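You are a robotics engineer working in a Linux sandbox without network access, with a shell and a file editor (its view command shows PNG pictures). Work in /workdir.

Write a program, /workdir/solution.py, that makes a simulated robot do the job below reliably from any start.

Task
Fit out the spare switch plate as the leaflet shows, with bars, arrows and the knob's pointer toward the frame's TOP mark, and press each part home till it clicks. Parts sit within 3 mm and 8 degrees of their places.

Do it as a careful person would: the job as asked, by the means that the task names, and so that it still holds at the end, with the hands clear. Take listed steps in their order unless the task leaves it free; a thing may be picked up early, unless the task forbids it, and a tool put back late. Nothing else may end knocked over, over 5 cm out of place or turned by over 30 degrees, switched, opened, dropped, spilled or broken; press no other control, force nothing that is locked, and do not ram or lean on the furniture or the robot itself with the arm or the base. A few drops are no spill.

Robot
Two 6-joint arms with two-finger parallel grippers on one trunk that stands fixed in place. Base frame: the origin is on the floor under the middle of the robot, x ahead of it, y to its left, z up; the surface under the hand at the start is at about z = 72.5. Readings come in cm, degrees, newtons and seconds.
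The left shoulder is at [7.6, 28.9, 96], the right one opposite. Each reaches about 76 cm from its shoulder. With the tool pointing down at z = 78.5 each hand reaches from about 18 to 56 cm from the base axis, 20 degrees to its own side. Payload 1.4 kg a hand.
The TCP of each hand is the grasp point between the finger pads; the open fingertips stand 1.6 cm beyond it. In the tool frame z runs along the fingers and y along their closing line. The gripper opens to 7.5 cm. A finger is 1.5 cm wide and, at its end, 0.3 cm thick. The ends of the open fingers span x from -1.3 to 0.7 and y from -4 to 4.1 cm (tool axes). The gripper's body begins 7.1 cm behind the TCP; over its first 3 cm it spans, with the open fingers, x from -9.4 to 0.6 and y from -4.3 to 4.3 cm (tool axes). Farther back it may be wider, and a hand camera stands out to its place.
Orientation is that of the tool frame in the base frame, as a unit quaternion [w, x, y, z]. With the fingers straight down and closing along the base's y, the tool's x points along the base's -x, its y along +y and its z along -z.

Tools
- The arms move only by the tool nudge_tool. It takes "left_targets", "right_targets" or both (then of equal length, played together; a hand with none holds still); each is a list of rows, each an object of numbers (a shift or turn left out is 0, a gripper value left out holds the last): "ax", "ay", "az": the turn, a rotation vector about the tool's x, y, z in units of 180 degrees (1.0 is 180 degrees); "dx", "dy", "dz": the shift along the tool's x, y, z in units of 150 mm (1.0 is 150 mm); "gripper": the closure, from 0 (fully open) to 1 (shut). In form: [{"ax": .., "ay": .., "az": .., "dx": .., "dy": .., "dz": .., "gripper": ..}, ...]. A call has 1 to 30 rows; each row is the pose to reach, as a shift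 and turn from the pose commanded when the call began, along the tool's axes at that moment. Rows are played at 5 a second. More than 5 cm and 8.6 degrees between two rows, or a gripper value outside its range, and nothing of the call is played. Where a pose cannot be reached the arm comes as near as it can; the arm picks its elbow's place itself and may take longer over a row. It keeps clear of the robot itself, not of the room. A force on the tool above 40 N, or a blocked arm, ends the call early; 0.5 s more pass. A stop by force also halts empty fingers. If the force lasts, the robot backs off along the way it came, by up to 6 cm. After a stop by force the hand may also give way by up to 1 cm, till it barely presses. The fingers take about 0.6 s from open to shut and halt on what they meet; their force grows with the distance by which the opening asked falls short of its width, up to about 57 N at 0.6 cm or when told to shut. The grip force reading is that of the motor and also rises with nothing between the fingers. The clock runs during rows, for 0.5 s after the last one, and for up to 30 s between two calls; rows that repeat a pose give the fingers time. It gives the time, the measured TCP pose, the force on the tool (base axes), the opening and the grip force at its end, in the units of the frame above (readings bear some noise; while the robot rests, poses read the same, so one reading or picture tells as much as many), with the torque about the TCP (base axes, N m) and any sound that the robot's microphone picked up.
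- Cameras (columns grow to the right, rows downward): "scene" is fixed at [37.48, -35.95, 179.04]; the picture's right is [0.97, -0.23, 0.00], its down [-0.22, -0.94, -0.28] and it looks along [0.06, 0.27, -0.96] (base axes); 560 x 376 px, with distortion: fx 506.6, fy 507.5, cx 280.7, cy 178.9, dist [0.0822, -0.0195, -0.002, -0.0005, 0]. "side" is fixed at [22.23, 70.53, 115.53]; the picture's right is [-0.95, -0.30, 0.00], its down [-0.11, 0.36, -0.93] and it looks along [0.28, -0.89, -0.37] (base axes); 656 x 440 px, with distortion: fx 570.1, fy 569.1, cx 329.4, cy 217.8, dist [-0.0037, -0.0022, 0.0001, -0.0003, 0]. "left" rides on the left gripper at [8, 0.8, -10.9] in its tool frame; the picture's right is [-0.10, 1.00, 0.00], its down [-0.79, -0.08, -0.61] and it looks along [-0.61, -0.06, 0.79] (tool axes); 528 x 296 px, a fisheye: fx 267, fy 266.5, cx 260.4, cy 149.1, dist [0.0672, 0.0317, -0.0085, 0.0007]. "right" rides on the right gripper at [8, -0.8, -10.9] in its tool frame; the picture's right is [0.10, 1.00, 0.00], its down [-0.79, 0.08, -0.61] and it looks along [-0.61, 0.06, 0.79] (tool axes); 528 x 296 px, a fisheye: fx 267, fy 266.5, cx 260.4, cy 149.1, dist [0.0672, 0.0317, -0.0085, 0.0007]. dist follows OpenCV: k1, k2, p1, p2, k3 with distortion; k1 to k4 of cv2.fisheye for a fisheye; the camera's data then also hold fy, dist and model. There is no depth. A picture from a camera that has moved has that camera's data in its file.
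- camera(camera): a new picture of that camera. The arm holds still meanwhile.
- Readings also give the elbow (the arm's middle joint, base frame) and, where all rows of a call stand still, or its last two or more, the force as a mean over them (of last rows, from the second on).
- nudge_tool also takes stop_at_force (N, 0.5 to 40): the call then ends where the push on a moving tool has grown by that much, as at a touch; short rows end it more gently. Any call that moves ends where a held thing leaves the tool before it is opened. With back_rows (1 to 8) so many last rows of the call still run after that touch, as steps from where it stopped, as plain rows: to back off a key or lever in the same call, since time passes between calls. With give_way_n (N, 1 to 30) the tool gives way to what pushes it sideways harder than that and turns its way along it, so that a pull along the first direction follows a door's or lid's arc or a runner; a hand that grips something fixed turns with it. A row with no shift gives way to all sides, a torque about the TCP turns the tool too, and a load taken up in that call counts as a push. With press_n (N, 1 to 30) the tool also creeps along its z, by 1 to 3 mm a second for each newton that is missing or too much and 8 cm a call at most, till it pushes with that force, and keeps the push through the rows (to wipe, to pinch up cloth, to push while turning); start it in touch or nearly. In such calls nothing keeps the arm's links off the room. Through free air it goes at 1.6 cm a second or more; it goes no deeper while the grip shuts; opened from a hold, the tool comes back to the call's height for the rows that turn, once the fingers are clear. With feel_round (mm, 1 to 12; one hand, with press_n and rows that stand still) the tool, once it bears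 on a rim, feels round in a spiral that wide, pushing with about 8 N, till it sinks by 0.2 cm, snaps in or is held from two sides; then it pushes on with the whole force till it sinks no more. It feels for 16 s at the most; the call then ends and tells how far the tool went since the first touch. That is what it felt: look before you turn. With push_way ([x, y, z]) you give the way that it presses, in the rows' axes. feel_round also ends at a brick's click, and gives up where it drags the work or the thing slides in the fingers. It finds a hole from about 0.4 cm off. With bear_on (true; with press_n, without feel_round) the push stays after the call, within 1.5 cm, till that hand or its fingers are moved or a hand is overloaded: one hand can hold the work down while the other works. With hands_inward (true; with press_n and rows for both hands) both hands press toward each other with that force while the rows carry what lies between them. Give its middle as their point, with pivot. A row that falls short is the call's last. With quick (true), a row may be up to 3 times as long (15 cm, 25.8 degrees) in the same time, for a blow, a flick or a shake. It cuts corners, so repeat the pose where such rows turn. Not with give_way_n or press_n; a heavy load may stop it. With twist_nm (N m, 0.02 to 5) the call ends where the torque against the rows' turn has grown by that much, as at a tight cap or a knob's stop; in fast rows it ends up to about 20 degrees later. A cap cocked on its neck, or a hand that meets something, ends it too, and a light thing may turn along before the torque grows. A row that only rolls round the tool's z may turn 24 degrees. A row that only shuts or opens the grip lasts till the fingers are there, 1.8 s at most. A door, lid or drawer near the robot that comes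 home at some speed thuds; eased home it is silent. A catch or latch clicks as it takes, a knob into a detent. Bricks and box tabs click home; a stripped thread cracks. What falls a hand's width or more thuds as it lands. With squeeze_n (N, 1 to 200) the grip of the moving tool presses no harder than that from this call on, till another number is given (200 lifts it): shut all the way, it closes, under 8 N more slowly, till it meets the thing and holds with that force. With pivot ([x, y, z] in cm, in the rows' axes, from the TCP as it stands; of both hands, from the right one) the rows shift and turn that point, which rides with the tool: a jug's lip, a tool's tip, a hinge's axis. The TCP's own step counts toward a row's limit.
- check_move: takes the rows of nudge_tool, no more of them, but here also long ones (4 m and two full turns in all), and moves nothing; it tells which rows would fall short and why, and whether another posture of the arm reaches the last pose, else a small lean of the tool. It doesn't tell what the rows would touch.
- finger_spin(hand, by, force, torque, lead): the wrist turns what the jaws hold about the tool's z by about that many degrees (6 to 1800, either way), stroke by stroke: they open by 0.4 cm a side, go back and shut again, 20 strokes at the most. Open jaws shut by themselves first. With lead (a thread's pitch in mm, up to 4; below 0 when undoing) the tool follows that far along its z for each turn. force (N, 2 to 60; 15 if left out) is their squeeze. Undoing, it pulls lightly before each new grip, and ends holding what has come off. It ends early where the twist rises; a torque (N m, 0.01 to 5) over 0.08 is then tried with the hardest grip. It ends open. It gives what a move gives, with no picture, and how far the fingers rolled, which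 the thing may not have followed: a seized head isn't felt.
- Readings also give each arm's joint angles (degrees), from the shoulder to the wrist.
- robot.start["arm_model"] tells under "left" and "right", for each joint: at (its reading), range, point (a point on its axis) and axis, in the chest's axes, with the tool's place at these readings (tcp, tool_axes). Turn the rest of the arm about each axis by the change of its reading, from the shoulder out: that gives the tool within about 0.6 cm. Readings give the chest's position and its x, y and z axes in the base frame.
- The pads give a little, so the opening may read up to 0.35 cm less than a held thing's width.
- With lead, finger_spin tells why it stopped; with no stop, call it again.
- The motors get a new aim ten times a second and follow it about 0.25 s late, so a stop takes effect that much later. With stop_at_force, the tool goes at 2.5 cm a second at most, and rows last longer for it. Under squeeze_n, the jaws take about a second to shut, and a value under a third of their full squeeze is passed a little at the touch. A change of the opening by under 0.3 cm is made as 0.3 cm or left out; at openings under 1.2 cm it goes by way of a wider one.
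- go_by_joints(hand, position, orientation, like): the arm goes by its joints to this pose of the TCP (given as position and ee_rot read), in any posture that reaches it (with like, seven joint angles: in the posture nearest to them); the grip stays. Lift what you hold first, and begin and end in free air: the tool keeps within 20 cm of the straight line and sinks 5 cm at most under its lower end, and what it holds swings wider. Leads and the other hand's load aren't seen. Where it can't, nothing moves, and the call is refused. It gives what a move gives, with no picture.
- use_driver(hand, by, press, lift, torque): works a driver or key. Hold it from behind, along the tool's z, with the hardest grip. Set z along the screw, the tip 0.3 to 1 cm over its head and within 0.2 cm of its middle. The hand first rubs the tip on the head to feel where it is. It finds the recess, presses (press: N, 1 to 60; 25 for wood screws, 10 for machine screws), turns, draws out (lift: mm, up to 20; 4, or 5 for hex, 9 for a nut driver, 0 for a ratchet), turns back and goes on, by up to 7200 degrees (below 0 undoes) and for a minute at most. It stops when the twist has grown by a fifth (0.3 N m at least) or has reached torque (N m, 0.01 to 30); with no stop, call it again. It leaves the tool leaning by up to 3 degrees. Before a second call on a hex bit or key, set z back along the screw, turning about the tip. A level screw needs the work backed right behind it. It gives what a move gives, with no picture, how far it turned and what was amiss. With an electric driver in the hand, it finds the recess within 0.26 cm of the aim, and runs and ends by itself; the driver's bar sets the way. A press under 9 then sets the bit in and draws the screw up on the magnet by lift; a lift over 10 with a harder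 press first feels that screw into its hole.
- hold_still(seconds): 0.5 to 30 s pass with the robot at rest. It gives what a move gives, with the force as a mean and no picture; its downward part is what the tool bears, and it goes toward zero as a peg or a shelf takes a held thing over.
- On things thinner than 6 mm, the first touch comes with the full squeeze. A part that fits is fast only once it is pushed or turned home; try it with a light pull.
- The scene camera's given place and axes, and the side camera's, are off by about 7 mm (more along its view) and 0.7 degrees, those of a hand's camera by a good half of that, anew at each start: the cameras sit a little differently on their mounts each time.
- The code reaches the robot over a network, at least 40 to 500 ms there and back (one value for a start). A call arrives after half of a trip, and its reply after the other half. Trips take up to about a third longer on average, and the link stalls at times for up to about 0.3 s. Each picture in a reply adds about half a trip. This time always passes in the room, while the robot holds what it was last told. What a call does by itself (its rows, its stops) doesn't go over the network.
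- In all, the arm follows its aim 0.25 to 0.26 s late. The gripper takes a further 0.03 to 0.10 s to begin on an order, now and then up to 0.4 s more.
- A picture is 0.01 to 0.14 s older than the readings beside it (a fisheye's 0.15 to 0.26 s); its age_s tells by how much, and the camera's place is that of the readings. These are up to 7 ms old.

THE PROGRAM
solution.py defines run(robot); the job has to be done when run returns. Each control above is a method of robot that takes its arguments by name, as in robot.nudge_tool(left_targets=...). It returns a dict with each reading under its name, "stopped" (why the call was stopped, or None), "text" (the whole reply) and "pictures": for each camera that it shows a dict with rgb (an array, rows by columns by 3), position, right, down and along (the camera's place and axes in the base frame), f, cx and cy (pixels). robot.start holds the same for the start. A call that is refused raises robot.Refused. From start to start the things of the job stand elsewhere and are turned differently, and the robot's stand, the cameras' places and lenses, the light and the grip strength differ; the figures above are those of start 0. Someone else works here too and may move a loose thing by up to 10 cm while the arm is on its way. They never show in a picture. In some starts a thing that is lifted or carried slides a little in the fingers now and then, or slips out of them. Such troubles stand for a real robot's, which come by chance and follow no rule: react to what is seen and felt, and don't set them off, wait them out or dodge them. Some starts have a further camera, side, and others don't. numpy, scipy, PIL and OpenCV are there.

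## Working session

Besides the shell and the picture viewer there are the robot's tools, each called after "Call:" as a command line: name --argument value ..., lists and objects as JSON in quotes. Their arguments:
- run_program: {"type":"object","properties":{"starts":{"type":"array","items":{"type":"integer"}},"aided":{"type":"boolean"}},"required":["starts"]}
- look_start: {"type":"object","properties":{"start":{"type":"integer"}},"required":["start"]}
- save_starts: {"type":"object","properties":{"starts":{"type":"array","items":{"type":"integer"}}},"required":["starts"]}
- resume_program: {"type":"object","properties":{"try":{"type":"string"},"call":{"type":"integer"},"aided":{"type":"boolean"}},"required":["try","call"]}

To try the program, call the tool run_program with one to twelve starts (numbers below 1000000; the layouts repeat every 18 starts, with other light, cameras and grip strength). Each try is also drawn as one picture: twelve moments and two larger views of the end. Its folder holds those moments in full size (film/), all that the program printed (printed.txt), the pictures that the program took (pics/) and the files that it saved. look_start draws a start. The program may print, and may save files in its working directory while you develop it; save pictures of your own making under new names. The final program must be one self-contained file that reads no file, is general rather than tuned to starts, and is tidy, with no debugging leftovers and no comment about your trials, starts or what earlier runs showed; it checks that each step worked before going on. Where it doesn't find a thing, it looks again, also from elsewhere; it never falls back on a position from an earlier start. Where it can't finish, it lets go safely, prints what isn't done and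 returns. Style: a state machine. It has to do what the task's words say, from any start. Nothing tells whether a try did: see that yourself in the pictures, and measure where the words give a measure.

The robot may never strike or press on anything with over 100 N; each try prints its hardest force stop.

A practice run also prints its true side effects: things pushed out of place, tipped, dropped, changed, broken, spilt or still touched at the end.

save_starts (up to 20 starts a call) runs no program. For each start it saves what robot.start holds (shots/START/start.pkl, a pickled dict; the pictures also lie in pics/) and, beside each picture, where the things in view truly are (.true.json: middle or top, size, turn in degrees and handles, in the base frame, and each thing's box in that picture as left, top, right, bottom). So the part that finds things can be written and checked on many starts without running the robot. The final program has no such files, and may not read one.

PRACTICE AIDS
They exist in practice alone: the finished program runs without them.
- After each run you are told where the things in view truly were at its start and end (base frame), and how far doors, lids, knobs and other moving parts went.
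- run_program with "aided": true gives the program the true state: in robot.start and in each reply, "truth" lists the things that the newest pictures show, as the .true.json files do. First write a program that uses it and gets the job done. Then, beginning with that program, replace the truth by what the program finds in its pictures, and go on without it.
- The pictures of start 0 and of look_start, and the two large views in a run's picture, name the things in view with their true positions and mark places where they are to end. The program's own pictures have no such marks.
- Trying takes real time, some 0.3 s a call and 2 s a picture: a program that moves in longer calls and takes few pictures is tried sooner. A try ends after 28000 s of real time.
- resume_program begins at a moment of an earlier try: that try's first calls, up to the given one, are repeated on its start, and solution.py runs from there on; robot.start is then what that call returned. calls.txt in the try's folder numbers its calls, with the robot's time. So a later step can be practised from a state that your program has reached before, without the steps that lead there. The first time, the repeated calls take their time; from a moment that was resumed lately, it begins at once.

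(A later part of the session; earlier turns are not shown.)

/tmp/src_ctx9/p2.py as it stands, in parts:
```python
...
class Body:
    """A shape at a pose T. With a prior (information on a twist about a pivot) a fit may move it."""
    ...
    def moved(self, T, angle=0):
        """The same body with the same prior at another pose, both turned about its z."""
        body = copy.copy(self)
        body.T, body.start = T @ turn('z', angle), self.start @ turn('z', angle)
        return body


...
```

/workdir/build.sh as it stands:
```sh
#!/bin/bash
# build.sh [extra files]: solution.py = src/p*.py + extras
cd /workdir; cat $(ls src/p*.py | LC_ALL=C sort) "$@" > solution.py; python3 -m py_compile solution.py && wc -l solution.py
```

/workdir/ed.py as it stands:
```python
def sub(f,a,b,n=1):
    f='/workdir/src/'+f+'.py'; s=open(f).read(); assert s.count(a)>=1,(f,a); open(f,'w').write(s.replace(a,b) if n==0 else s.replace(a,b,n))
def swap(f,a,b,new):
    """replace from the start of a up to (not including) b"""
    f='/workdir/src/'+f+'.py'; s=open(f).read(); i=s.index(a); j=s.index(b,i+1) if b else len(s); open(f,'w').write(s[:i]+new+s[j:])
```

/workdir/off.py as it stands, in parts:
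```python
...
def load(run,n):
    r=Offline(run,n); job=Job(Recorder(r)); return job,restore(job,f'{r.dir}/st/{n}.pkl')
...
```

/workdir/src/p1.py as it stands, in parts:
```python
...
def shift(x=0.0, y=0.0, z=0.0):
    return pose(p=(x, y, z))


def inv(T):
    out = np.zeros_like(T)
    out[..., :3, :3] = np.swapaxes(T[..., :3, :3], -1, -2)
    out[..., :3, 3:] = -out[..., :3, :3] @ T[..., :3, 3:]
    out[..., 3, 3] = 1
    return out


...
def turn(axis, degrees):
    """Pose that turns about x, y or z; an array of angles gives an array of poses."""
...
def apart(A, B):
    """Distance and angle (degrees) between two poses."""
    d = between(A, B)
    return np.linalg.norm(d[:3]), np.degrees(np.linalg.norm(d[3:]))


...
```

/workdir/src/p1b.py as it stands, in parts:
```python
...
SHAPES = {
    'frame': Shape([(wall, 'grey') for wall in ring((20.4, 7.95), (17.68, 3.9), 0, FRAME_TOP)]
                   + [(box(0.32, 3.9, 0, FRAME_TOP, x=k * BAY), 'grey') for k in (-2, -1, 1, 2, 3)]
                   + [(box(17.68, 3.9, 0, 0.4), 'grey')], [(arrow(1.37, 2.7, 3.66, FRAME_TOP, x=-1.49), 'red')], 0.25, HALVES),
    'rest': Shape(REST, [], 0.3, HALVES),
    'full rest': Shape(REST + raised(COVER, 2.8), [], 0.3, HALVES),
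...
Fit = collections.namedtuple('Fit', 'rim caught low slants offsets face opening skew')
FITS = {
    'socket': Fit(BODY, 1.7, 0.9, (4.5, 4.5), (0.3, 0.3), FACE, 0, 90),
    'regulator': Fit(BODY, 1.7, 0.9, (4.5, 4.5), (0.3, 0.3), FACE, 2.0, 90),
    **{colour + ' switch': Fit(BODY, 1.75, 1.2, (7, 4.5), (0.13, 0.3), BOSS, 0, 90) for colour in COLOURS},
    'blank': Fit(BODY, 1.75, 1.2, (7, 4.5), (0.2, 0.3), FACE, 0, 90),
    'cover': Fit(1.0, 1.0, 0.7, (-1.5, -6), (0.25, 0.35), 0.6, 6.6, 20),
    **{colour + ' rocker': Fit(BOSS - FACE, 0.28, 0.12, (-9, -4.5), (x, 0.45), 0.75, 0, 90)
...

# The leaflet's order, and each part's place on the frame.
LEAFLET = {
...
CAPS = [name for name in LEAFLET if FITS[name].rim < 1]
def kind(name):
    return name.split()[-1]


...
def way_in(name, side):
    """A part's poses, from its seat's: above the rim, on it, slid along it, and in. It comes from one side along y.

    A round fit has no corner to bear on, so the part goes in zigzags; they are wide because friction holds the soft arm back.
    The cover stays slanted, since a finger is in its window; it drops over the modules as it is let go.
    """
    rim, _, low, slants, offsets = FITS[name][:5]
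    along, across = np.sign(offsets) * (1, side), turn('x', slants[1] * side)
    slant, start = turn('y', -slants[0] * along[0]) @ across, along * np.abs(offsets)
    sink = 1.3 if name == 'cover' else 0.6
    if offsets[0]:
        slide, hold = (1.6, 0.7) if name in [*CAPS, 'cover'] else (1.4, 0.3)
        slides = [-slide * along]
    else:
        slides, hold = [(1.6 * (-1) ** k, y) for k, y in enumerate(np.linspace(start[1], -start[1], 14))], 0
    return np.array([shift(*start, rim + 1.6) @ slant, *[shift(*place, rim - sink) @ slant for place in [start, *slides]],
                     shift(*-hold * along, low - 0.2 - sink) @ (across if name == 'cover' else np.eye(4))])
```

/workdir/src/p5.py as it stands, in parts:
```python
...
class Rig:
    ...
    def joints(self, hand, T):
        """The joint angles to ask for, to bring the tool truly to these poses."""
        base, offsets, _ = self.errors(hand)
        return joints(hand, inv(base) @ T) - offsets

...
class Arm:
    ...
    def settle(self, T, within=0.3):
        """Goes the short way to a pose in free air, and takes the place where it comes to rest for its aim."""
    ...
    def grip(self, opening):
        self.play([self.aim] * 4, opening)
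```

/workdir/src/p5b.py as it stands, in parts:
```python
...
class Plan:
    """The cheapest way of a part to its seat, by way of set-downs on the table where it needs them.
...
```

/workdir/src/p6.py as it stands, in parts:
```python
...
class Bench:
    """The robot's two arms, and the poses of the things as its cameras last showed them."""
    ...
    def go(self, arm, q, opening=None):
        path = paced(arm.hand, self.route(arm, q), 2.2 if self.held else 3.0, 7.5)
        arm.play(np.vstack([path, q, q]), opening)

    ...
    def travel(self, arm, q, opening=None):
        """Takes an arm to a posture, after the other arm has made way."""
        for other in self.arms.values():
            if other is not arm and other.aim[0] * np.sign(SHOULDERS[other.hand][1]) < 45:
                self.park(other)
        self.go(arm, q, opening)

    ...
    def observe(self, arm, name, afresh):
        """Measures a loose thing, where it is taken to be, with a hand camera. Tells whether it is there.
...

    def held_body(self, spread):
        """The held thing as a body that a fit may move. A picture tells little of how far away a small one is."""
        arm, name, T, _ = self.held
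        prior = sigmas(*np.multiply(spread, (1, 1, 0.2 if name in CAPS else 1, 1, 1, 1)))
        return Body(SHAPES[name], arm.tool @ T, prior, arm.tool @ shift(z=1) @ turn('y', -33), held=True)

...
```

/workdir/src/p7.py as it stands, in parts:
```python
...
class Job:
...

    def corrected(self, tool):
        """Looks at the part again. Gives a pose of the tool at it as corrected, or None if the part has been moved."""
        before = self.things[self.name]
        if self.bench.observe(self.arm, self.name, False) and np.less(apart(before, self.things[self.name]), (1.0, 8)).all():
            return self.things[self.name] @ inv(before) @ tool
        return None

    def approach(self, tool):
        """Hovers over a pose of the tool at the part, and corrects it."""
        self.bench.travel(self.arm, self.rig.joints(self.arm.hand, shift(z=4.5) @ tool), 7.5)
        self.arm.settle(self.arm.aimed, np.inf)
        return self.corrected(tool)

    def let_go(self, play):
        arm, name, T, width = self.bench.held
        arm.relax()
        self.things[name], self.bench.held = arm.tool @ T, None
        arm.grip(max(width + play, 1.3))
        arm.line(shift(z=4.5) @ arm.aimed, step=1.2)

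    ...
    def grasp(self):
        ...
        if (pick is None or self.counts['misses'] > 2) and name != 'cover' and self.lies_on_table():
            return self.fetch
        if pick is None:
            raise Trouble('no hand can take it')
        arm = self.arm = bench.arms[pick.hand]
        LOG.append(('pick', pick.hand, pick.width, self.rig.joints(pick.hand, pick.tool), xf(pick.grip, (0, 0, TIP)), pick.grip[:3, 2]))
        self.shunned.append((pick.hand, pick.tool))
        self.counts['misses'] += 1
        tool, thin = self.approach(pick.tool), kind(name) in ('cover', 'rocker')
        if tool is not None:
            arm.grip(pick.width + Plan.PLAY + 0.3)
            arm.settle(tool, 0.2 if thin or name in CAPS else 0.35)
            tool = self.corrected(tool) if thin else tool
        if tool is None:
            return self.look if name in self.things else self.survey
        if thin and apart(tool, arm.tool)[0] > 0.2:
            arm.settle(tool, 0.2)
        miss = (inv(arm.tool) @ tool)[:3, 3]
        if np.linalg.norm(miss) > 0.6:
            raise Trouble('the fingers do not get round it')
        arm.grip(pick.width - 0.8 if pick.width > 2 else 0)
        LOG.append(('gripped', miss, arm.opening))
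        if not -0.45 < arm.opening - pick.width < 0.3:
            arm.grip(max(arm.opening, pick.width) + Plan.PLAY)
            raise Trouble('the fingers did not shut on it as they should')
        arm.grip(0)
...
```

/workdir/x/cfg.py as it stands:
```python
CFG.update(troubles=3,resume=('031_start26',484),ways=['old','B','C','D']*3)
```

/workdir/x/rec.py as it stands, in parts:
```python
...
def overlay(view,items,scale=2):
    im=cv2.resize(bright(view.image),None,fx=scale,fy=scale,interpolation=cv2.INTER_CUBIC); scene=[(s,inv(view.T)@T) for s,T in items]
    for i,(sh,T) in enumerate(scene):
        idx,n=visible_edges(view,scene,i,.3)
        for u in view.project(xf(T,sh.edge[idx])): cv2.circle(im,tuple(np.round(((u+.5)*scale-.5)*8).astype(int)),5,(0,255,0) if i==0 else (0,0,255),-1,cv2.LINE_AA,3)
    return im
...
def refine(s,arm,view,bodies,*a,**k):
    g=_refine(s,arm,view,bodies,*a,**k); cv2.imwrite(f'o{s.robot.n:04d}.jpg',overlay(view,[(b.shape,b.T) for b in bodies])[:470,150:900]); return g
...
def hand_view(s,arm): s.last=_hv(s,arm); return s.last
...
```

```bash
cd /workdir; cat > /tmp/t.py <<'E'
exec(open('/workdir/off.py').read())
job,st=load('031_start26',486); b=job.bench; ims=[]
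_o=Bench.observe
def obs(s,arm,name,afresh):
    a=s.things[name]; r=_o(s,arm,name,afresh); print(s.robot.n,'cover',(s.things[name]-s.things['frame'])[:3,3],'was',(a-s.things['frame'])[:3,3],'rest',(s.things['rest']-s.things['frame'])[:3,3]); ims.append(overlay(s.last,[(SHAPES[name],s.things[name]),(SHAPES['rest'],s.things['rest'])])); return r
Bench.observe=obs
print=builtins.print
for k in range(3):
    st=st()
    if b.held: print('held',inv(b.held.T)[:3,3])
cv2.imwrite('/workdir/v/o.jpg',np.vstack([i[:480] for i in ims]))
E
python3 /tmp/t.py | cut -c1-200
```

```text
[486 t=886 cpu=1] cover look
489 cover [13.59  9.03  2.8 ] was [13.77  9.33  2.8 ] rest [13.59  9.23  0.  ]
    observe cover [('cover', 0.85, 0.94), ('cover', 0.85, 0.94)]
    around [('rest', 0.68, 104), ('frame', 0.34, 362)]
    camera [ 0.01 -0.06 -0.06 -0.41  0.01 -0.  ]
[489 t=891 cpu=1] cover grasp
494 cover [13.65  9.15  2.8 ] was [13.59  9.03  2.8 ] rest [13.59  9.23  0.  ]
499 cover [13.58  9.99  2.8 ] was [13.65  9.15  2.8 ] rest [13.59  9.23  0.  ]
    pick left 2.1828721663081683 [-8.45 62.34 58.55 52.1   0.93 83.73] [ 0.05 -3.36  0.06] [-0.    0.14 -0.99]
    settle [-0.06 -0.1  -0.06]
    observe cover [('cover', 0.8, 0.87)]
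    around [('rest', 0.46, 118), ('frame', 0.53, 285)]
    camera [ 0.02 -0.01  0.   -0.08 -0.1  -0.  ]
    settle [ 0.11 -0.02  0.09]
    observe cover [('cover', 0.88, 0.94)]
    around [('rest', 0.27, 67), ('frame', 0.34, 245)]
    camera [ 0.01 -0.04 -0.09 -0.16  0.01 -0.05]
    settle [-0.05  0.07  0.  ]
    gripped [ 0.07 -0.05 -0.01] 2.08
held [ 0.12 -3.58  1.66]
[504 t=921 cpu=3] cover carry
    held [0.88, 0.88] [-0.02  0.02 -0.21  1.15  1.05 -0.62] 2.08
    held [0.8, 0.81] [-0.    0.01 -0.05  0.3   0.06  0.07] 2.08
held [ 0.1  -3.57  1.4 ]
```

View /workdir/v/o.jpg

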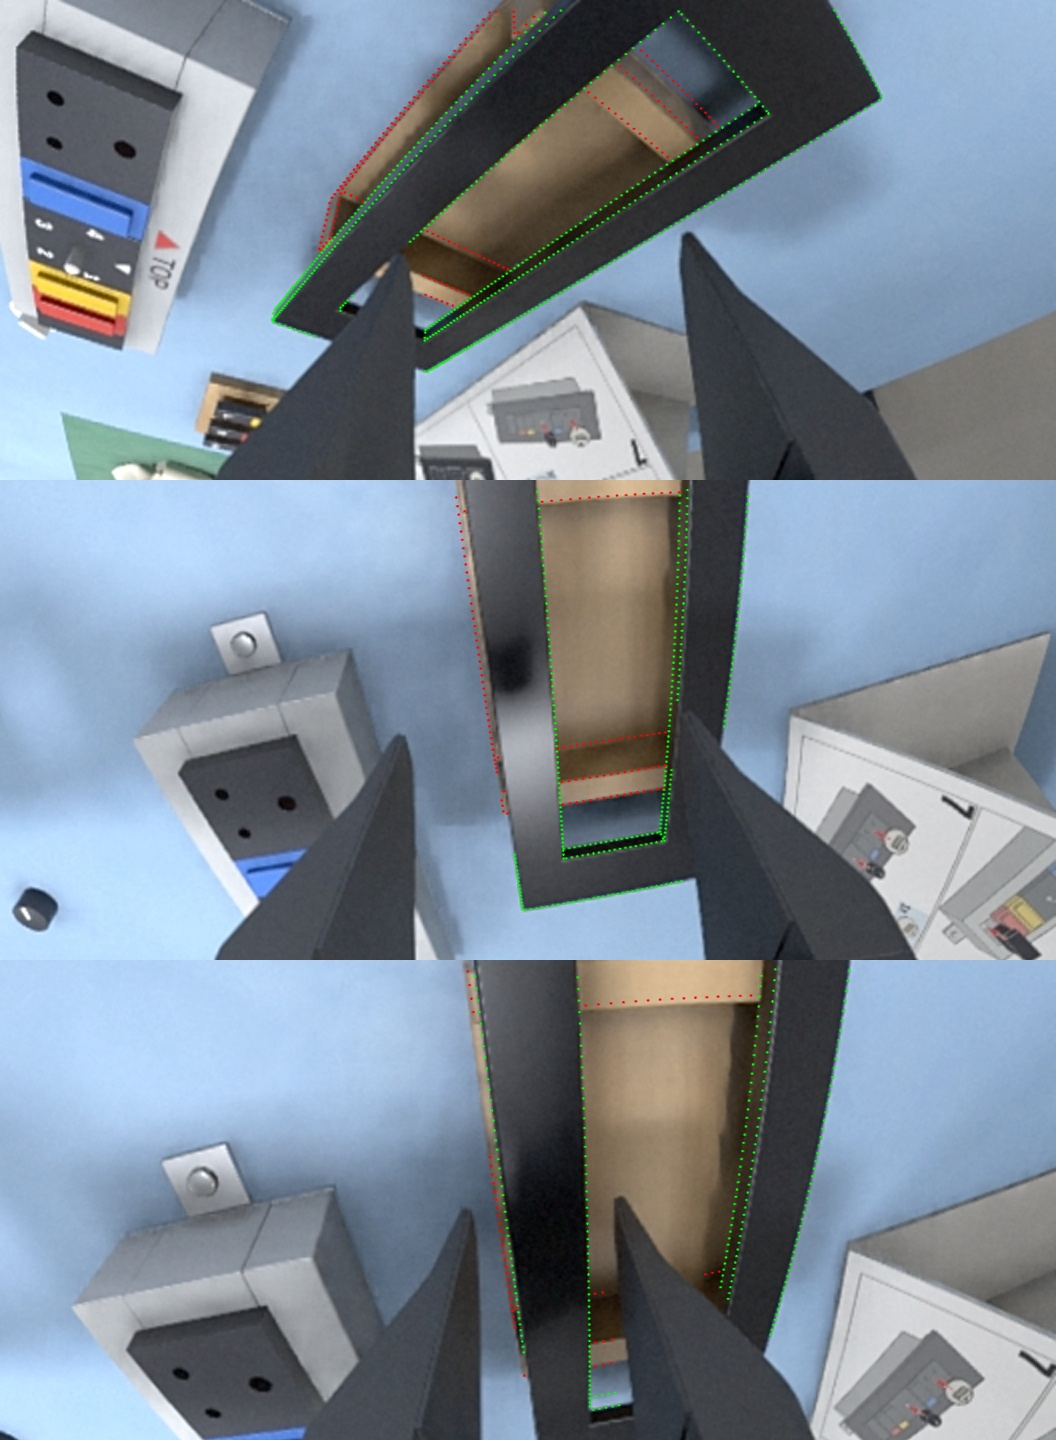

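```bash
cd /workdir; cat > /tmp/e6.py <<'E'
from ed import *
swap('p7','    def corrected(','    def let_go(','''    def approach(self, tool):
        """Hovers over a pose at the part and looks again. Gives that pose as corrected, or None if the part has been moved."""
        before = self.things[self.name]
        self.bench.travel(self.arm, self.rig.joints(self.arm.hand, shift(z=4.5) @ tool), 7.5)
        self.arm.settle(self.arm.aimed, np.inf)
        if self.bench.observe(self.arm, self.name, False) and np.less(apart(before, self.things[self.name]), (1.0, 8)).all():
            return self.things[self.name] @ inv(before) @ tool
        return None

''')
swap('p7','        tool, thin = self.approach','        miss = (inv(arm.tool)','''        tool = self.approach(pick.tool)
        if tool is None:
            return self.look if name in self.things else self.survey
        arm.grip(pick.width + Plan.PLAY + 0.3)
        arm.settle(tool, 0.2 if name in CAPS else 0.35)
        if kind(name) in ('cover', 'rocker'):
            bench.align_with(arm, name)
            if apart(tool, arm.tool)[0] > 0.2:
                arm.settle(tool, 0.2)
''')
sub('p6','''    def held_body(self''','''    def align_with(self, arm, name):
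        """Learns the arm's errors from a loose thing that has just been measured."""
        bodies = [Body(SHAPES[other], T, measured=other == name) for other, T in self.things.items()]
        self.refine(arm, self.hand_view(arm), bodies, None)

    def held_body(self''')
swap('p1b','    A round fit has no corner',None,'''    A round fit has no corner to bear on, so the part goes in zigzags; they are wide because friction holds the soft arm back.
    The cover stays slanted, since a finger is in its window; it drops over the modules as it is let go.
    """
    if name == 'cover':
        return np.array([shift(x, side * y, z) @ turn('y', a) @ turn('x', -side * b) for x, y, z, a, b in COVER_WAY])
    rim, _, low, slants, offsets = FITS[name][:5]
    along = np.sign(offsets) * (1, side)
    slant, start = turn('y', -slants[0] * along[0]) @ turn('x', slants[1] * side), along * np.abs(offsets)
    if offsets[0]:
        slide, hold = (1.6, 0.7) if name in CAPS else (1.4, 0.3)
        slides = [-slide * along]
    else:
        slides, hold = [(1.6 * (-1) ** k, y) for k, y in enumerate(np.linspace(start[1], -start[1], 14))], 0
    return np.array([shift(*start, rim + 1.6) @ slant, *[shift(*place, rim - 0.6) @ slant for place in [start, *slides]],
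                     shift(*-hold * along, low - 0.8)])
''')
sub('p1b',"'cover': Fit(1.0, 1.0, 0.7, (-1.5, -6), (0.25, 0.35), 0.6","'cover': Fit(1.0, 1.05, 0.7, None, None, 0.6")
sub('p1b','''# The leaflet's order''','''# The cover's way in: x, y, z and its slants about y and x. They are overdone in the slide, where the soft wrist gives.
COVER_WAY = [(0.25, 0.3, 2.6, 1.5, 10), (0.25, 0.3, 0.1, 1.5, 10), (-1.0, -1.8, 0.1, 3.2, 13), (-0.5, -1.2, -0.6, 1, 9)]

# The leaflet's order''')
s=open('/workdir/x/e10.py').read()
s=s.replace(" 'C':"," 'E':[(.35,.3,2.6,2,10,None),(.35,.3,.1,2,10,None),(-1.5,-2.0,.1,4.2,13,None),(-.8,-1.3,-.6,1.5,9,None)],\n 'C':")
open('/workdir/x/e10.py','w').write(s)
E
python3 /tmp/e6.py; echo "CFG.update(troubles=3,resume=('031_start26',484),ways=['B','E','D']*3)" > x/cfg.py; ./build.sh x/rec.py x/e10.py x/cfg.py
```

```text
2048 solution.py
```

Call:
resume_program --try "031_start26" --call 484

```text
start 26: the program ran to its end; ended at 1123 s after 143 calls; force stops 0; side effects: plate cover is still touched; picture: runs/034_start26/film.png
truly, at the start (base frame, cm): socket module middle [32.0, 6.3, 74.1], turned -116.0 degrees; fan regulator middle [45.5, 33.6, 74.5], turned 99.0 degrees; blank module middle [41.7, -22.5, 73.5], turned 87.0 degrees; blue switch module middle [58.0, 6.9, 73.5], turned 173.0 degrees; blue barred rocker middle [60.5, -15.0, 74.6], turned -85.0 degrees; yellow switch module middle [61.9, -24.6, 73.5], turned 30.0 degrees; yellow barred rocker middle [59.7, -4.7, 74.6], turned -85.0 degrees; red switch module middle [49.5, -7.1, 73.5], turned 116.0 degrees; red barred rocker middle [60.1, -9.9, 74.6], turned -85.0 degrees; regulator knob middle [27.6, 17.4, 73.2], turned -19.0 degrees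; socket guard middle [43.7, 0.1, 73.6], turned -42.0 degrees; plate cover middle [61.5, 27.0, 75.7], turned -92.0 degrees; cover rest middle [61.5, 27.0, 73.9], turned -92.0 degrees; cream towel middle [61.4, -48.7, 74.3], its own corners [[50.8, -53.3, 73.0], [59.9, -56.4, 73.0], [73.3, -60.0, 72.9], [52.8, -49.1, 78.2]], 32% lying open
truly, at the end (base frame, cm): socket module middle [48.0, 24.5, 75.7], turned -89.0 degrees; fan regulator middle [48.0, 17.8, 76.2], turned -90.0 degrees; blank module middle [48.0, 9.9, 75.7], turned -90.0 degrees; blue switch module middle [48.0, 21.2, 75.9], turned 90.0 degrees; blue barred rocker middle [60.5, -15.0, 74.6], turned -85.0 degrees; yellow switch module middle [48.0, 14.4, 75.9], turned 90.0 degrees; yellow barred rocker middle [59.7, -4.7, 74.6], turned -85.0 degrees; red switch module middle [48.0, 12.2, 75.9], turned -90.0 degrees; red barred rocker middle [60.1, -9.9, 74.6], turned -85.0 degrees; regulator knob middle [27.6, 17.4, 73.2], turned -19.0 degrees; socket guard middle [43.7, 0.1, 73.6], turned -42.0 degrees; plate cover middle [47.5, 18.1, 79.1], turned -90.0 degrees; cover rest middle [61.5, 27.0, 73.9], turned -92.0 degrees; rocker board middle [60.1, -9.9, 73.5], turned -85.0 degrees; switch plate leaflet middle [83.5, 1.9, 85.8], turned -82.0 degrees
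B [0.34 0.58 1.15 9.47 1.42] [-0.25 -0.2   0.85  9.39  2.01] SEEN [-0.11  0.06  0.72  5.27  0.78  0.01] [1.1, -1.0, 3.2]
E [0.37 0.43 1.17 9.52 1.98] [-0.39 -0.28  1.    9.44  2.08] SEEN [-0.17  0.04  0.73  5.27  0.75 -0.12] [-0.1, -2.5, 2.9]
D [ 0.14  0.04  1.12 10.34  2.19] [-0.44 -0.36  0.73 10.42  2.29] SEEN [-0.17 -0.17  0.5   6.62  0.19 -0.08] [4.7, -1.7, 4.0]
B [0.27 0.41 0.87 9.53 1.25] [-0.29 -0.32  0.66 10.02  1.43] SEEN [-0.17 -0.15  0.42  6.56  0.17  0.01] [1.8, -1.8, 4.4]
E [0.5  0.41 0.98 9.6  2.03] [-0.42 -0.34  0.67  9.52  1.93] SEEN [-0.17 -0.12  0.36  6.82  0.4  -0.3 ] [1.1, -1.3, 2.5]
D [ 0.22 -0.26  0.48 11.2   2.11] [-0.44 -0.39  0.44 10.63  2.17] SEEN [-0.13 -0.15  0.43  6.77 -0.28 -0.22] [4.6, -1.3, 5.2]
B [0.33 0.47 0.85 9.63 1.52] [-0.34 -0.32  0.56  9.79  1.99] SEEN [-0.17 -0.14  0.45  6.68  0.44 -0.09] [3.6, -0.9, 2.8]
E [0.27 0.43 1.02 9.41 1.84] [-0.4  -0.35  0.74  9.24  1.8 ] SEEN [-0.19 -0.12  0.38  6.81  0.64  0.24] [2.0, -2.0, 4.2]
D [ 0.15 -0.13  0.86 10.81  2.43] [-0.48 -0.39  0.57 10.4   2.66] SEEN [-0.17 -0.23  0.6   5.79  0.86 -0.14] [2.8, -2.7, 4.8]
cover @484: sv lk gr ca <STOPPED>
```

```bash
cd /workdir && ls && cat go.sh && cat build.sh && wc -l src/*
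```

```text
__pycache__
base0.py
build.sh
cam8.pkl
camposes.pkl
colstat.py
dev.py
devfit.py
e1.py
e2.py
ed.py
f1.py
f2.py
f3.py
finger.npy
fit_fingers.py
gb.pkl
gb.py
geo.py
go.sh
kin_test.py
ks.py
lag.py
lag2.py
layouts.pkl
leaf.py
mkframes.py
mo.py
mont.py
mont2.py
mounts.pkl
o1.txt
o2.txt
off.py
pics
pm.py
pr.py
runs
scenecam.pkl
sh.py
shots
show.py
sm.py
solution.py
src
start0
t1.py
t10.py
t11.py
t12.py
t13.py
t14.py
t15.py
t16.py
t17.py
t18.py
t19.py
t2.py
t20.py
t21.py
t22.py
t23.py
t24.py
t25.py
t26.py
t27.py
t28.py
t29.py
t3.py
t30.py
t31.py
t32.py
t33.py
t4.py
t5.py
t6.py
t7.py
t8.py
t9.py
tp.py
tq.py
v
x
#!/bin/bash
# go.sh "python dict items for CFG"
cd /workdir; echo "CFG.update($1)" > x/cfg.py; ./build.sh x/rec.py x/cfg.py; date
#!/bin/bash
# build.sh [extra files]: solution.py = src/p*.py + extras
cd /workdir; cat $(ls src/p*.py | LC_ALL=C sort) "$@" > solution.py; python3 -m py_compile solution.py && wc -l solution.py
   220 src/p1.py
   124 src/p1b.py
   241 src/p2.py
   101 src/p3.py
   213 src/p4.py
   172 src/p5.py
   238 src/p5b.py
   296 src/p6.py
   322 src/p7.py
  1927 total
```

```bash
cd /workdir && cat src/p1.py src/p1b.py
```

```text
"""Fits out the spare switch plate, part by part, in the order of the leaflet.

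Every part is a known solid. The scene camera finds it, a hand camera measures it by its edges,
a planner chooses the grips (with set-downs where it has to be stood up, turned or handed over),
and it is steered into its place by sight and pressed till it clicks.
Lengths are in cm, poses are 4 x 4 matrices. A part's own y points to TOP and its z out of its face.
"""
import collections
import contextlib
import copy
import functools
import itertools

import cv2
import numpy as np
from scipy.optimize import linear_sum_assignment
from scipy.spatial import ConvexHull
from scipy.spatial.transform import Rotation

TABLE = 72.5
UP = np.array([0.0, 0.0, 1.0])

# Colours as logarithms, relative to the table's: the range of brightness and how softly it ends,
# the range of warmth, and greenness as a line in warmth.
MATERIALS = {
    'table': (-1.0, 0.3, 0.3, -0.04, 0.04, 0.0, 0.0),
    'mat': (-1.2, 0.0, 0.3, 0.1, 0.4, 0.27, 0.0),
    'wood': (-1.4, 0.2, 0.3, 0.58, 1.05, 0.0, 0.05),
    'black': (-3.0, -0.35, 0.5, 0.17, 0.4, -0.02, 0.0),
    'hole': (-3.0, -0.8, 0.3, 0.2, 0.7, 0.08, -0.35),
    'grey': (-0.3, 0.8, 0.9, 0.17, 0.4, 0.0, 0.0),
    'white': (0.0, 0.8, 0.45, 0.22, 0.43, 0.0, 0.0),
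    'blue': (-1.6, 0.0, 0.3, -1.2, -0.25, -0.08, 0.0),
    'red': (-1.6, 0.2, 0.3, 0.65, 1.9, 0.03, -0.38),
    'yellow': (-1.2, 0.3, 0.3, 0.95, 2.5, -0.1, 0.3),
}


# ---------------------------------------------------------------- poses

def pose(R=np.eye(3), p=(0, 0, 0)):
    T = np.tile(np.eye(4), np.broadcast_shapes(np.shape(R)[:-2], np.shape(p)[:-1]) + (1, 1))
    T[..., :3, :3], T[..., :3, 3] = R, p
    return T


def shift(x=0.0, y=0.0, z=0.0):
    return pose(p=(x, y, z))


def inv(T):
    out = np.zeros_like(T)
    out[..., :3, :3] = np.swapaxes(T[..., :3, :3], -1, -2)
    out[..., :3, 3:] = -out[..., :3, :3] @ T[..., :3, 3:]
    out[..., 3, 3] = 1
    return out


def xf(T, points):
    return np.asarray(points) @ np.swapaxes(T[..., :3, :3], -1, -2) + T[(..., *[None] * (np.ndim(points) - 1), slice(3), 3)]


def unit(v):
    return v / np.maximum(np.linalg.norm(v, axis=-1, keepdims=True), 1e-12)


def rot(vector):
    return Rotation.from_rotvec(vector).as_matrix()


def rotvec(R):
    return Rotation.from_matrix(R).as_rotvec()


def turn(axis, degrees):
    """Pose that turns about x, y or z; an array of angles gives an array of poses."""
    a = np.radians(degrees)
    i, j = {'x': (1, 2), 'y': (2, 0), 'z': (0, 1)}[axis]
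    T = np.tile(np.eye(4), np.shape(a) + (1, 1))
    T[..., i, i] = T[..., j, j] = np.cos(a)
    T[..., j, i] = np.sin(a)
    T[..., i, j] = -np.sin(a)
    return T


def twist(x):
    """Pose of a shift and a rotation vector."""
    return pose(rot(x[..., 3:]), x[..., :3])


def between(A, B):
    """Shift and rotation vector that lead from A to B, in A's axes."""
    D = inv(A) @ B
    return np.r_[D[:3, 3], rotvec(D[:3, :3])]


def apart(A, B):
    """Distance and angle (degrees) between two poses."""
    d = between(A, B)
    return np.linalg.norm(d[:3]), np.degrees(np.linalg.norm(d[3:]))


def align(a, b):
    """Smallest rotation that takes the direction a to b."""
    axis = np.cross(a, b)
    if np.linalg.norm(axis) < 1e-9:
        return np.eye(3) if np.dot(a, b) > 0 else rot(np.pi * unit(np.cross(a, [1, 0.01, 0])))
    return rot(unit(axis) * np.arctan2(np.linalg.norm(axis), np.dot(a, b)))


def about(point, R):
    """Pose that turns by R about a point."""
    return pose(R, point - R @ point)


def sigmas(*values):
    """Information matrix of three lengths and three angles (degrees)."""
    return np.diag(np.r_[values[:3], np.radians(values[3:])] ** -2.0)


# ---------------------------------------------------------------- shapes

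def prism(outline, z0, z1):
    return np.array([[x, y, z] for x, y in outline for z in (z0, z1)], float)


def box(width, length, z0, z1, x=0.0, y=0.0):
    return prism([(x + a * width / 2, y + b * length / 2) for a in (-1, 1) for b in (-1, 1)], z0, z1)


def disc(radius, z0, z1, x=0.0, y=0.0, sides=16):
    a = np.arange(sides) * 2 * np.pi / sides
    radius *= 2 / (1 + np.cos(np.pi / sides))
    return prism(np.c_[x + radius * np.cos(a), y + radius * np.sin(a)], z0, z1)


def arrow(width, y0, y1, z, x=0.0):
    return prism([(x - width / 2, y0), (x + width / 2, y0), (x, y1)], z, z + 0.003)


def ring(outer, inner, z0, z1):
    (L, W), (l, w) = outer, inner
    return ([box(L, (W - w) / 2, z0, z1, y=s * (W + w) / 4) for s in (1, -1)]
            + [box((L - l) / 2, w, z0, z1, x=s * (L + l) / 4) for s in (1, -1)])


class Shape:
    """Convex solids, each with its material, and points along their edges and on their faces."""

    def __init__(self, solids, marks=(), spacing=0.15, turns=(0,), usual=(0, 0, -1)):
        """turns: angles about z after which the outline is the same. usual: the side on which it mostly lies."""
        self.plain, self.turns, self.usual = len(solids), turns, usual
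        self.solids = solids = list(solids) + list(marks)
        self.twins = turn('z', (0,) if marks else turns)
        self.materials = np.array([list(MATERIALS).index(material) for _, material in solids])
        self.corners = np.vstack([corners for corners, _ in solids])
        self.low, self.high = self.corners.min(0), self.corners.max(0)
        self.centre = (self.low + self.high) / 2
        self.radius = np.linalg.norm(self.corners - self.centre, axis=1).max()
        planes, first, edges, facets = [], [], [], []
        for k, (corners, _) in enumerate(solids):
            hull = ConvexHull(corners)
            normals = hull.equations[:, :3]
            first.append(len(planes))
            planes += list(hull.equations[np.unique(hull.equations.round(4) + 0.0, axis=0, return_index=True)[1]])
            facets += [np.r_[corners[facet].ravel(), normal, k] for facet, normal in zip(hull.simplices, normals)]
            for i, c in itertools.product(range(len(normals)), range(3)):
                j = hull.neighbors[i, c]
                a, b = corners[np.delete(hull.simplices[i], c)]
                length = np.linalg.norm(b - a)
                if j > i and normals[i] @ normals[j] < 0.9999 and length > 0.06:
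                    n = max(1, round(length / spacing))
                    edges += [np.r_[a + (b - a) * (t + 0.5) / n, (b - a) / length, normals[i], normals[j], k]
                              for t in range(n)]
        self.planes, self.first, edges = np.array(planes), np.array(first), np.array(edges)
        self.edge, self.along, self.normals = edges[:, :3], edges[:, 3:6], edges[:, 6:12].reshape(-1, 2, 3)
        self.owner = edges[:, 12].astype(int)
        self.scatter(np.array(facets))

    def scatter(self, facets, count=500):
        """Spreads spots over the bare faces, more densely over the marks."""
        a, b, c = facets[:, :3], facets[:, 3:6], facets[:, 6:9]
        area = np.linalg.norm(np.cross(b - a, c - a), axis=1) * np.where(facets[:, 12] < self.plain, 1, 6)
        n = np.arange(count) + 0.5
        k = np.searchsorted(np.cumsum(area), n / count * area.sum())
        u, v = np.sqrt(n * 0.754878 % 1)[:, None], (n * 0.569840 % 1)[:, None]
        spots = a[k] + u * (b - a)[k] + u * v * (c - b)[k]
        bare = self.depth(spots + 0.002 * facets[k, 9:12]) > 0
        self.spots, self.spot_normals = spots[bare], facets[k[bare], 9:12]
        self.spot_materials = self.materials[facets[k[bare], 12].astype(int)]

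    def depth(self, points):
        """About how far each point lies outside the shape."""
        return np.maximum.reduceat(points @ self.planes[:, :3].T + self.planes[:, 3], self.first, axis=1).min(1)

    def cast(self, origin, rays):
        """Distance, solid and face normal that each ray meets first."""
        slope = rays @ self.planes[:, :3].T
        t = -(self.planes[:, :3] @ origin + self.planes[:, 3]) / np.where(np.abs(slope) < 1e-9, 1e-9, slope)
        entries = np.where(slope <= -1e-9, t, -1e9)
        enter = np.maximum.reduceat(entries, self.first, axis=1)
        leave = np.minimum.reduceat(np.where(slope > -1e-9, t, 1e9), self.first, axis=1)
        enter = np.where((enter < leave) & (enter > 0), enter, 1e9)
        depth = enter.min(1)
        return depth, enter.argmin(1), self.planes[np.abs(entries - depth[:, None]).argmin(1), :3]

    def rests(self):
        """The poses in which the shape can lie on the plane z = 0, the usual one first."""
        planes = ConvexHull(self.corners).equations
        heights = -(planes[:, :3] @ self.centre + planes[:, 3])
        feet = self.centre + planes[:, :3] * heights[:, None]
        stable = (feet @ planes[:, :3].T + planes[:, 3]).max(1) < 1e-6
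        downs, poses = [], []
        for plane in sorted(planes[stable], key=lambda plane: -plane[:3] @ self.usual):
            if all(plane[:3] @ down < 0.8 for down in downs):
                R = align(plane[:3], -UP)
                downs += list(self.twins[:, :3, :3] @ plane[:3])
                poses.append(pose(R, np.r_[-(R @ self.centre)[:2], -plane[3]]))
        return np.array(poses)


# ---------------------------------------------------------------- the things of the job

BAY = 2.25
FRAME_TOP = 3.95
BODY = 2.4
FACE = 3.17
BOSS = 3.57
SEAT = FRAME_TOP - BODY
COLOURS = ('blue', 'yellow', 'red')
HALVES, QUARTERS = (0, 180), (0, 90, 180, 270)
HOLES = [(0.0, 1.15, 0.33), (-0.94, -1.0, 0.25), (0.94, -1.0, 0.25)]


def module(bays, body, face):
    return [(box(bays * BAY - 0.48, 3.76, 0, BODY), body), (box(bays * BAY - 0.09, 4.47, BODY, FACE), face)]


def switch(colour):
    return Shape(module(1, 'grey', colour) + [(box(1.22, 3.52, FACE, BOSS), colour)], turns=HALVES, usual=(1, 0, 0))


def rocker(colour):
    return Shape([(box(2.1, 4.4, 0, 0.75), 'black')], [(box(1.74, 1.03, 0.75, 0.753, y=1.38), colour)], turns=HALVES)


def raised(solids, z):
    return [(corners + z * UP, material) for corners, material in solids]


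COVER = [(rail, 'black') for rail in ring((24.5, 8.9), (18.26, 4.66), 0, 0.6)]
REST = [(box(13.2, 9.2, 0, 0.38), 'wood')] + [(box(1.2, 9.15, 0.38, 2.8, x=x), 'wood') for x in (-6, 6)]
BOARD = [(box(15, 6.4, 0, 0.9), 'wood')] + [(box(1.05, 3.3, 0.9, 2.1, x=x), 'wood') for x in (-5.2, 0, 5.2)]
SHAPES = {
    'frame': Shape([(wall, 'grey') for wall in ring((20.4, 7.95), (17.68, 3.9), 0, FRAME_TOP)]
                   + [(box(0.32, 3.9, 0, FRAME_TOP, x=k * BAY), 'grey') for k in (-2, -1, 1, 2, 3)]
                   + [(box(17.68, 3.9, 0, 0.4), 'grey')], [(arrow(1.37, 2.7, 3.66, FRAME_TOP, x=-1.49), 'red')], 0.25, HALVES),
    'rest': Shape(REST, [], 0.3, HALVES),
    'full rest': Shape(REST + raised(COVER, 2.8), [], 0.3, HALVES),
    'board': Shape(BOARD, [], 0.3, HALVES),
    'full board': Shape(BOARD + [(box(2.1, 4.4, 1.68, 2.43, x=x), 'black') for x in (-5.2, 0, 5.2)], [], 0.3, HALVES),
    'cover': Shape(COVER, [], 0.25, HALVES),
    'socket': Shape(module(2, 'grey', 'black'), [(disc(r, FACE, FACE + 0.003, x, y, 12), 'hole') for x, y, r in HOLES],
                    turns=QUARTERS),
    'regulator': Shape(module(2, 'grey', 'black'), [(disc(0.3, FACE, 4.05, sides=12), 'grey'),
                                                    (arrow(0.72, 2.04, 1.38, FACE), 'white')], turns=QUARTERS),
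    'blank': Shape(module(1, 'black', 'black'), turns=HALVES, usual=(1, 0, 0)),
    'knob': Shape([(disc(1.18, 0, 1.48, sides=32), 'black')], [(box(0.3, 1.08, 1.48, 1.483, y=0.6), 'white')]),
    'guard': Shape([(disc(2.0, 0.65, 0.92, sides=40), 'white'), (box(2.1, 0.52, 0.92, 2.0), 'white')]
                   + [(disc(r - 0.03, 0, 0.65, x, y, 8), 'white') for x, y, r in HOLES], [(arrow(0.78, 0.88, 1.72, 0.92), 'red')]),
    **{colour + ' switch': switch(colour) for colour in COLOURS},
    **{colour + ' rocker': rocker(colour) for colour in COLOURS},
}

# How a part goes in. Heights above its place: where it meets the rim, where it is caught, and how low the fingers should take it.
# Its slant (degrees) and offset along x and y at the rim: it dips in with one corner, and then slides till that corner bears.
# A part that goes over its seat has negative slants. Last, the height of the face that the fingertips press, how far they
# are apart, and by how many degrees the line between them may leave the part's y.
Fit = collections.namedtuple('Fit', 'rim caught low slants offsets face opening skew')
FITS = {
    'socket': Fit(BODY, 1.7, 0.9, (4.5, 4.5), (0.3, 0.3), FACE, 0, 90),
    'regulator': Fit(BODY, 1.7, 0.9, (4.5, 4.5), (0.3, 0.3), FACE, 2.0, 90),
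    **{colour + ' switch': Fit(BODY, 1.75, 1.2, (7, 4.5), (0.13, 0.3), BOSS, 0, 90) for colour in COLOURS},
    'blank': Fit(BODY, 1.75, 1.2, (7, 4.5), (0.2, 0.3), FACE, 0, 90),
    'cover': Fit(1.0, 1.05, 0.7, None, None, 0.6, 6.6, 20),
    **{colour + ' rocker': Fit(BOSS - FACE, 0.28, 0.12, (-9, -4.5), (x, 0.45), 0.75, 0, 90)
       for colour, x in zip(COLOURS, (-0.35, -0.35, 0.35))},
    'guard': Fit(0.65, 0.4, 0.1, (0, 6), (0, 0.42), 0.92, 1.8, 20),
    'knob': Fit(0.88, 0.5, 0.1, (0, -4), (0, 0.42), 1.48, 0, 90),
}

# The cover's way in: x, y, z and its slants about y and x. They are overdone in the slide, where the soft wrist gives.
COVER_WAY = [(0.25, 0.3, 2.6, 1.5, 10), (0.25, 0.3, 0.1, 1.5, 10), (-1.0, -1.8, 0.1, 3.2, 13), (-0.5, -1.2, -0.6, 1, 9)]

# The leaflet's order, and each part's place on the frame.
LEAFLET = {
    'socket': shift(-3 * BAY, 0, SEAT),
    'regulator': shift(0, 0, SEAT),
    'blue switch': shift(-1.5 * BAY, 0, SEAT),
    'yellow switch': shift(1.5 * BAY, 0, SEAT),
    'red switch': shift(2.5 * BAY, 0, SEAT),
    'blank': shift(3.5 * BAY, 0, SEAT),
    'cover': shift(z=FRAME_TOP),
    'blue rocker': shift(-1.5 * BAY, 0, SEAT + FACE),
    'yellow rocker': shift(1.5 * BAY, 0, SEAT + FACE),
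    'red rocker': shift(2.5 * BAY, 0, SEAT + FACE),
    'guard': shift(-3 * BAY, 0, SEAT + FACE - 0.65),
    'knob': shift(0, 0, SEAT + FACE),
}
CAPS = [name for name in LEAFLET if FITS[name].rim < 1]


def kind(name):
    return name.split()[-1]


def seat_of(name, things):
    return things['frame'] @ LEAFLET[name]


def off_seat(name, things, T):
    """Shift and rotation vector by which a part at this pose is off its seat."""
    return min((between(seat, T) for seat in seat_of(name, things) @ SHAPES[name].twins), key=lambda off: np.abs(off[3:]).sum())


def way_in(name, side):
    """A part's poses, from its seat's: above the rim, on it, slid along it, and in. It comes from one side along y.

    A round fit has no corner to bear on, so the part goes in zigzags; they are wide because friction holds the soft arm back.
    The cover stays slanted, since a finger is in its window; it drops over the modules as it is let go.
    """
    if name == 'cover':
        return np.array([shift(x, side * y, z) @ turn('y', a) @ turn('x', -side * b) for x, y, z, a, b in COVER_WAY])
    rim, _, low, slants, offsets = FITS[name][:5]
    along = np.sign(offsets) * (1, side)
    slant, start = turn('y', -slants[0] * along[0]) @ turn('x', slants[1] * side), along * np.abs(offsets)
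    if offsets[0]:
        slide, hold = (1.6, 0.7) if name in CAPS else (1.4, 0.3)
        slides = [-slide * along]
    else:
        slides, hold = [(1.6 * (-1) ** k, y) for k, y in enumerate(np.linspace(start[1], -start[1], 14))], 0
    return np.array([shift(*start, rim + 1.6) @ slant, *[shift(*place, rim - 0.6) @ slant for place in [start, *slides]],
                     shift(*-hold * along, low - 0.8)])
```

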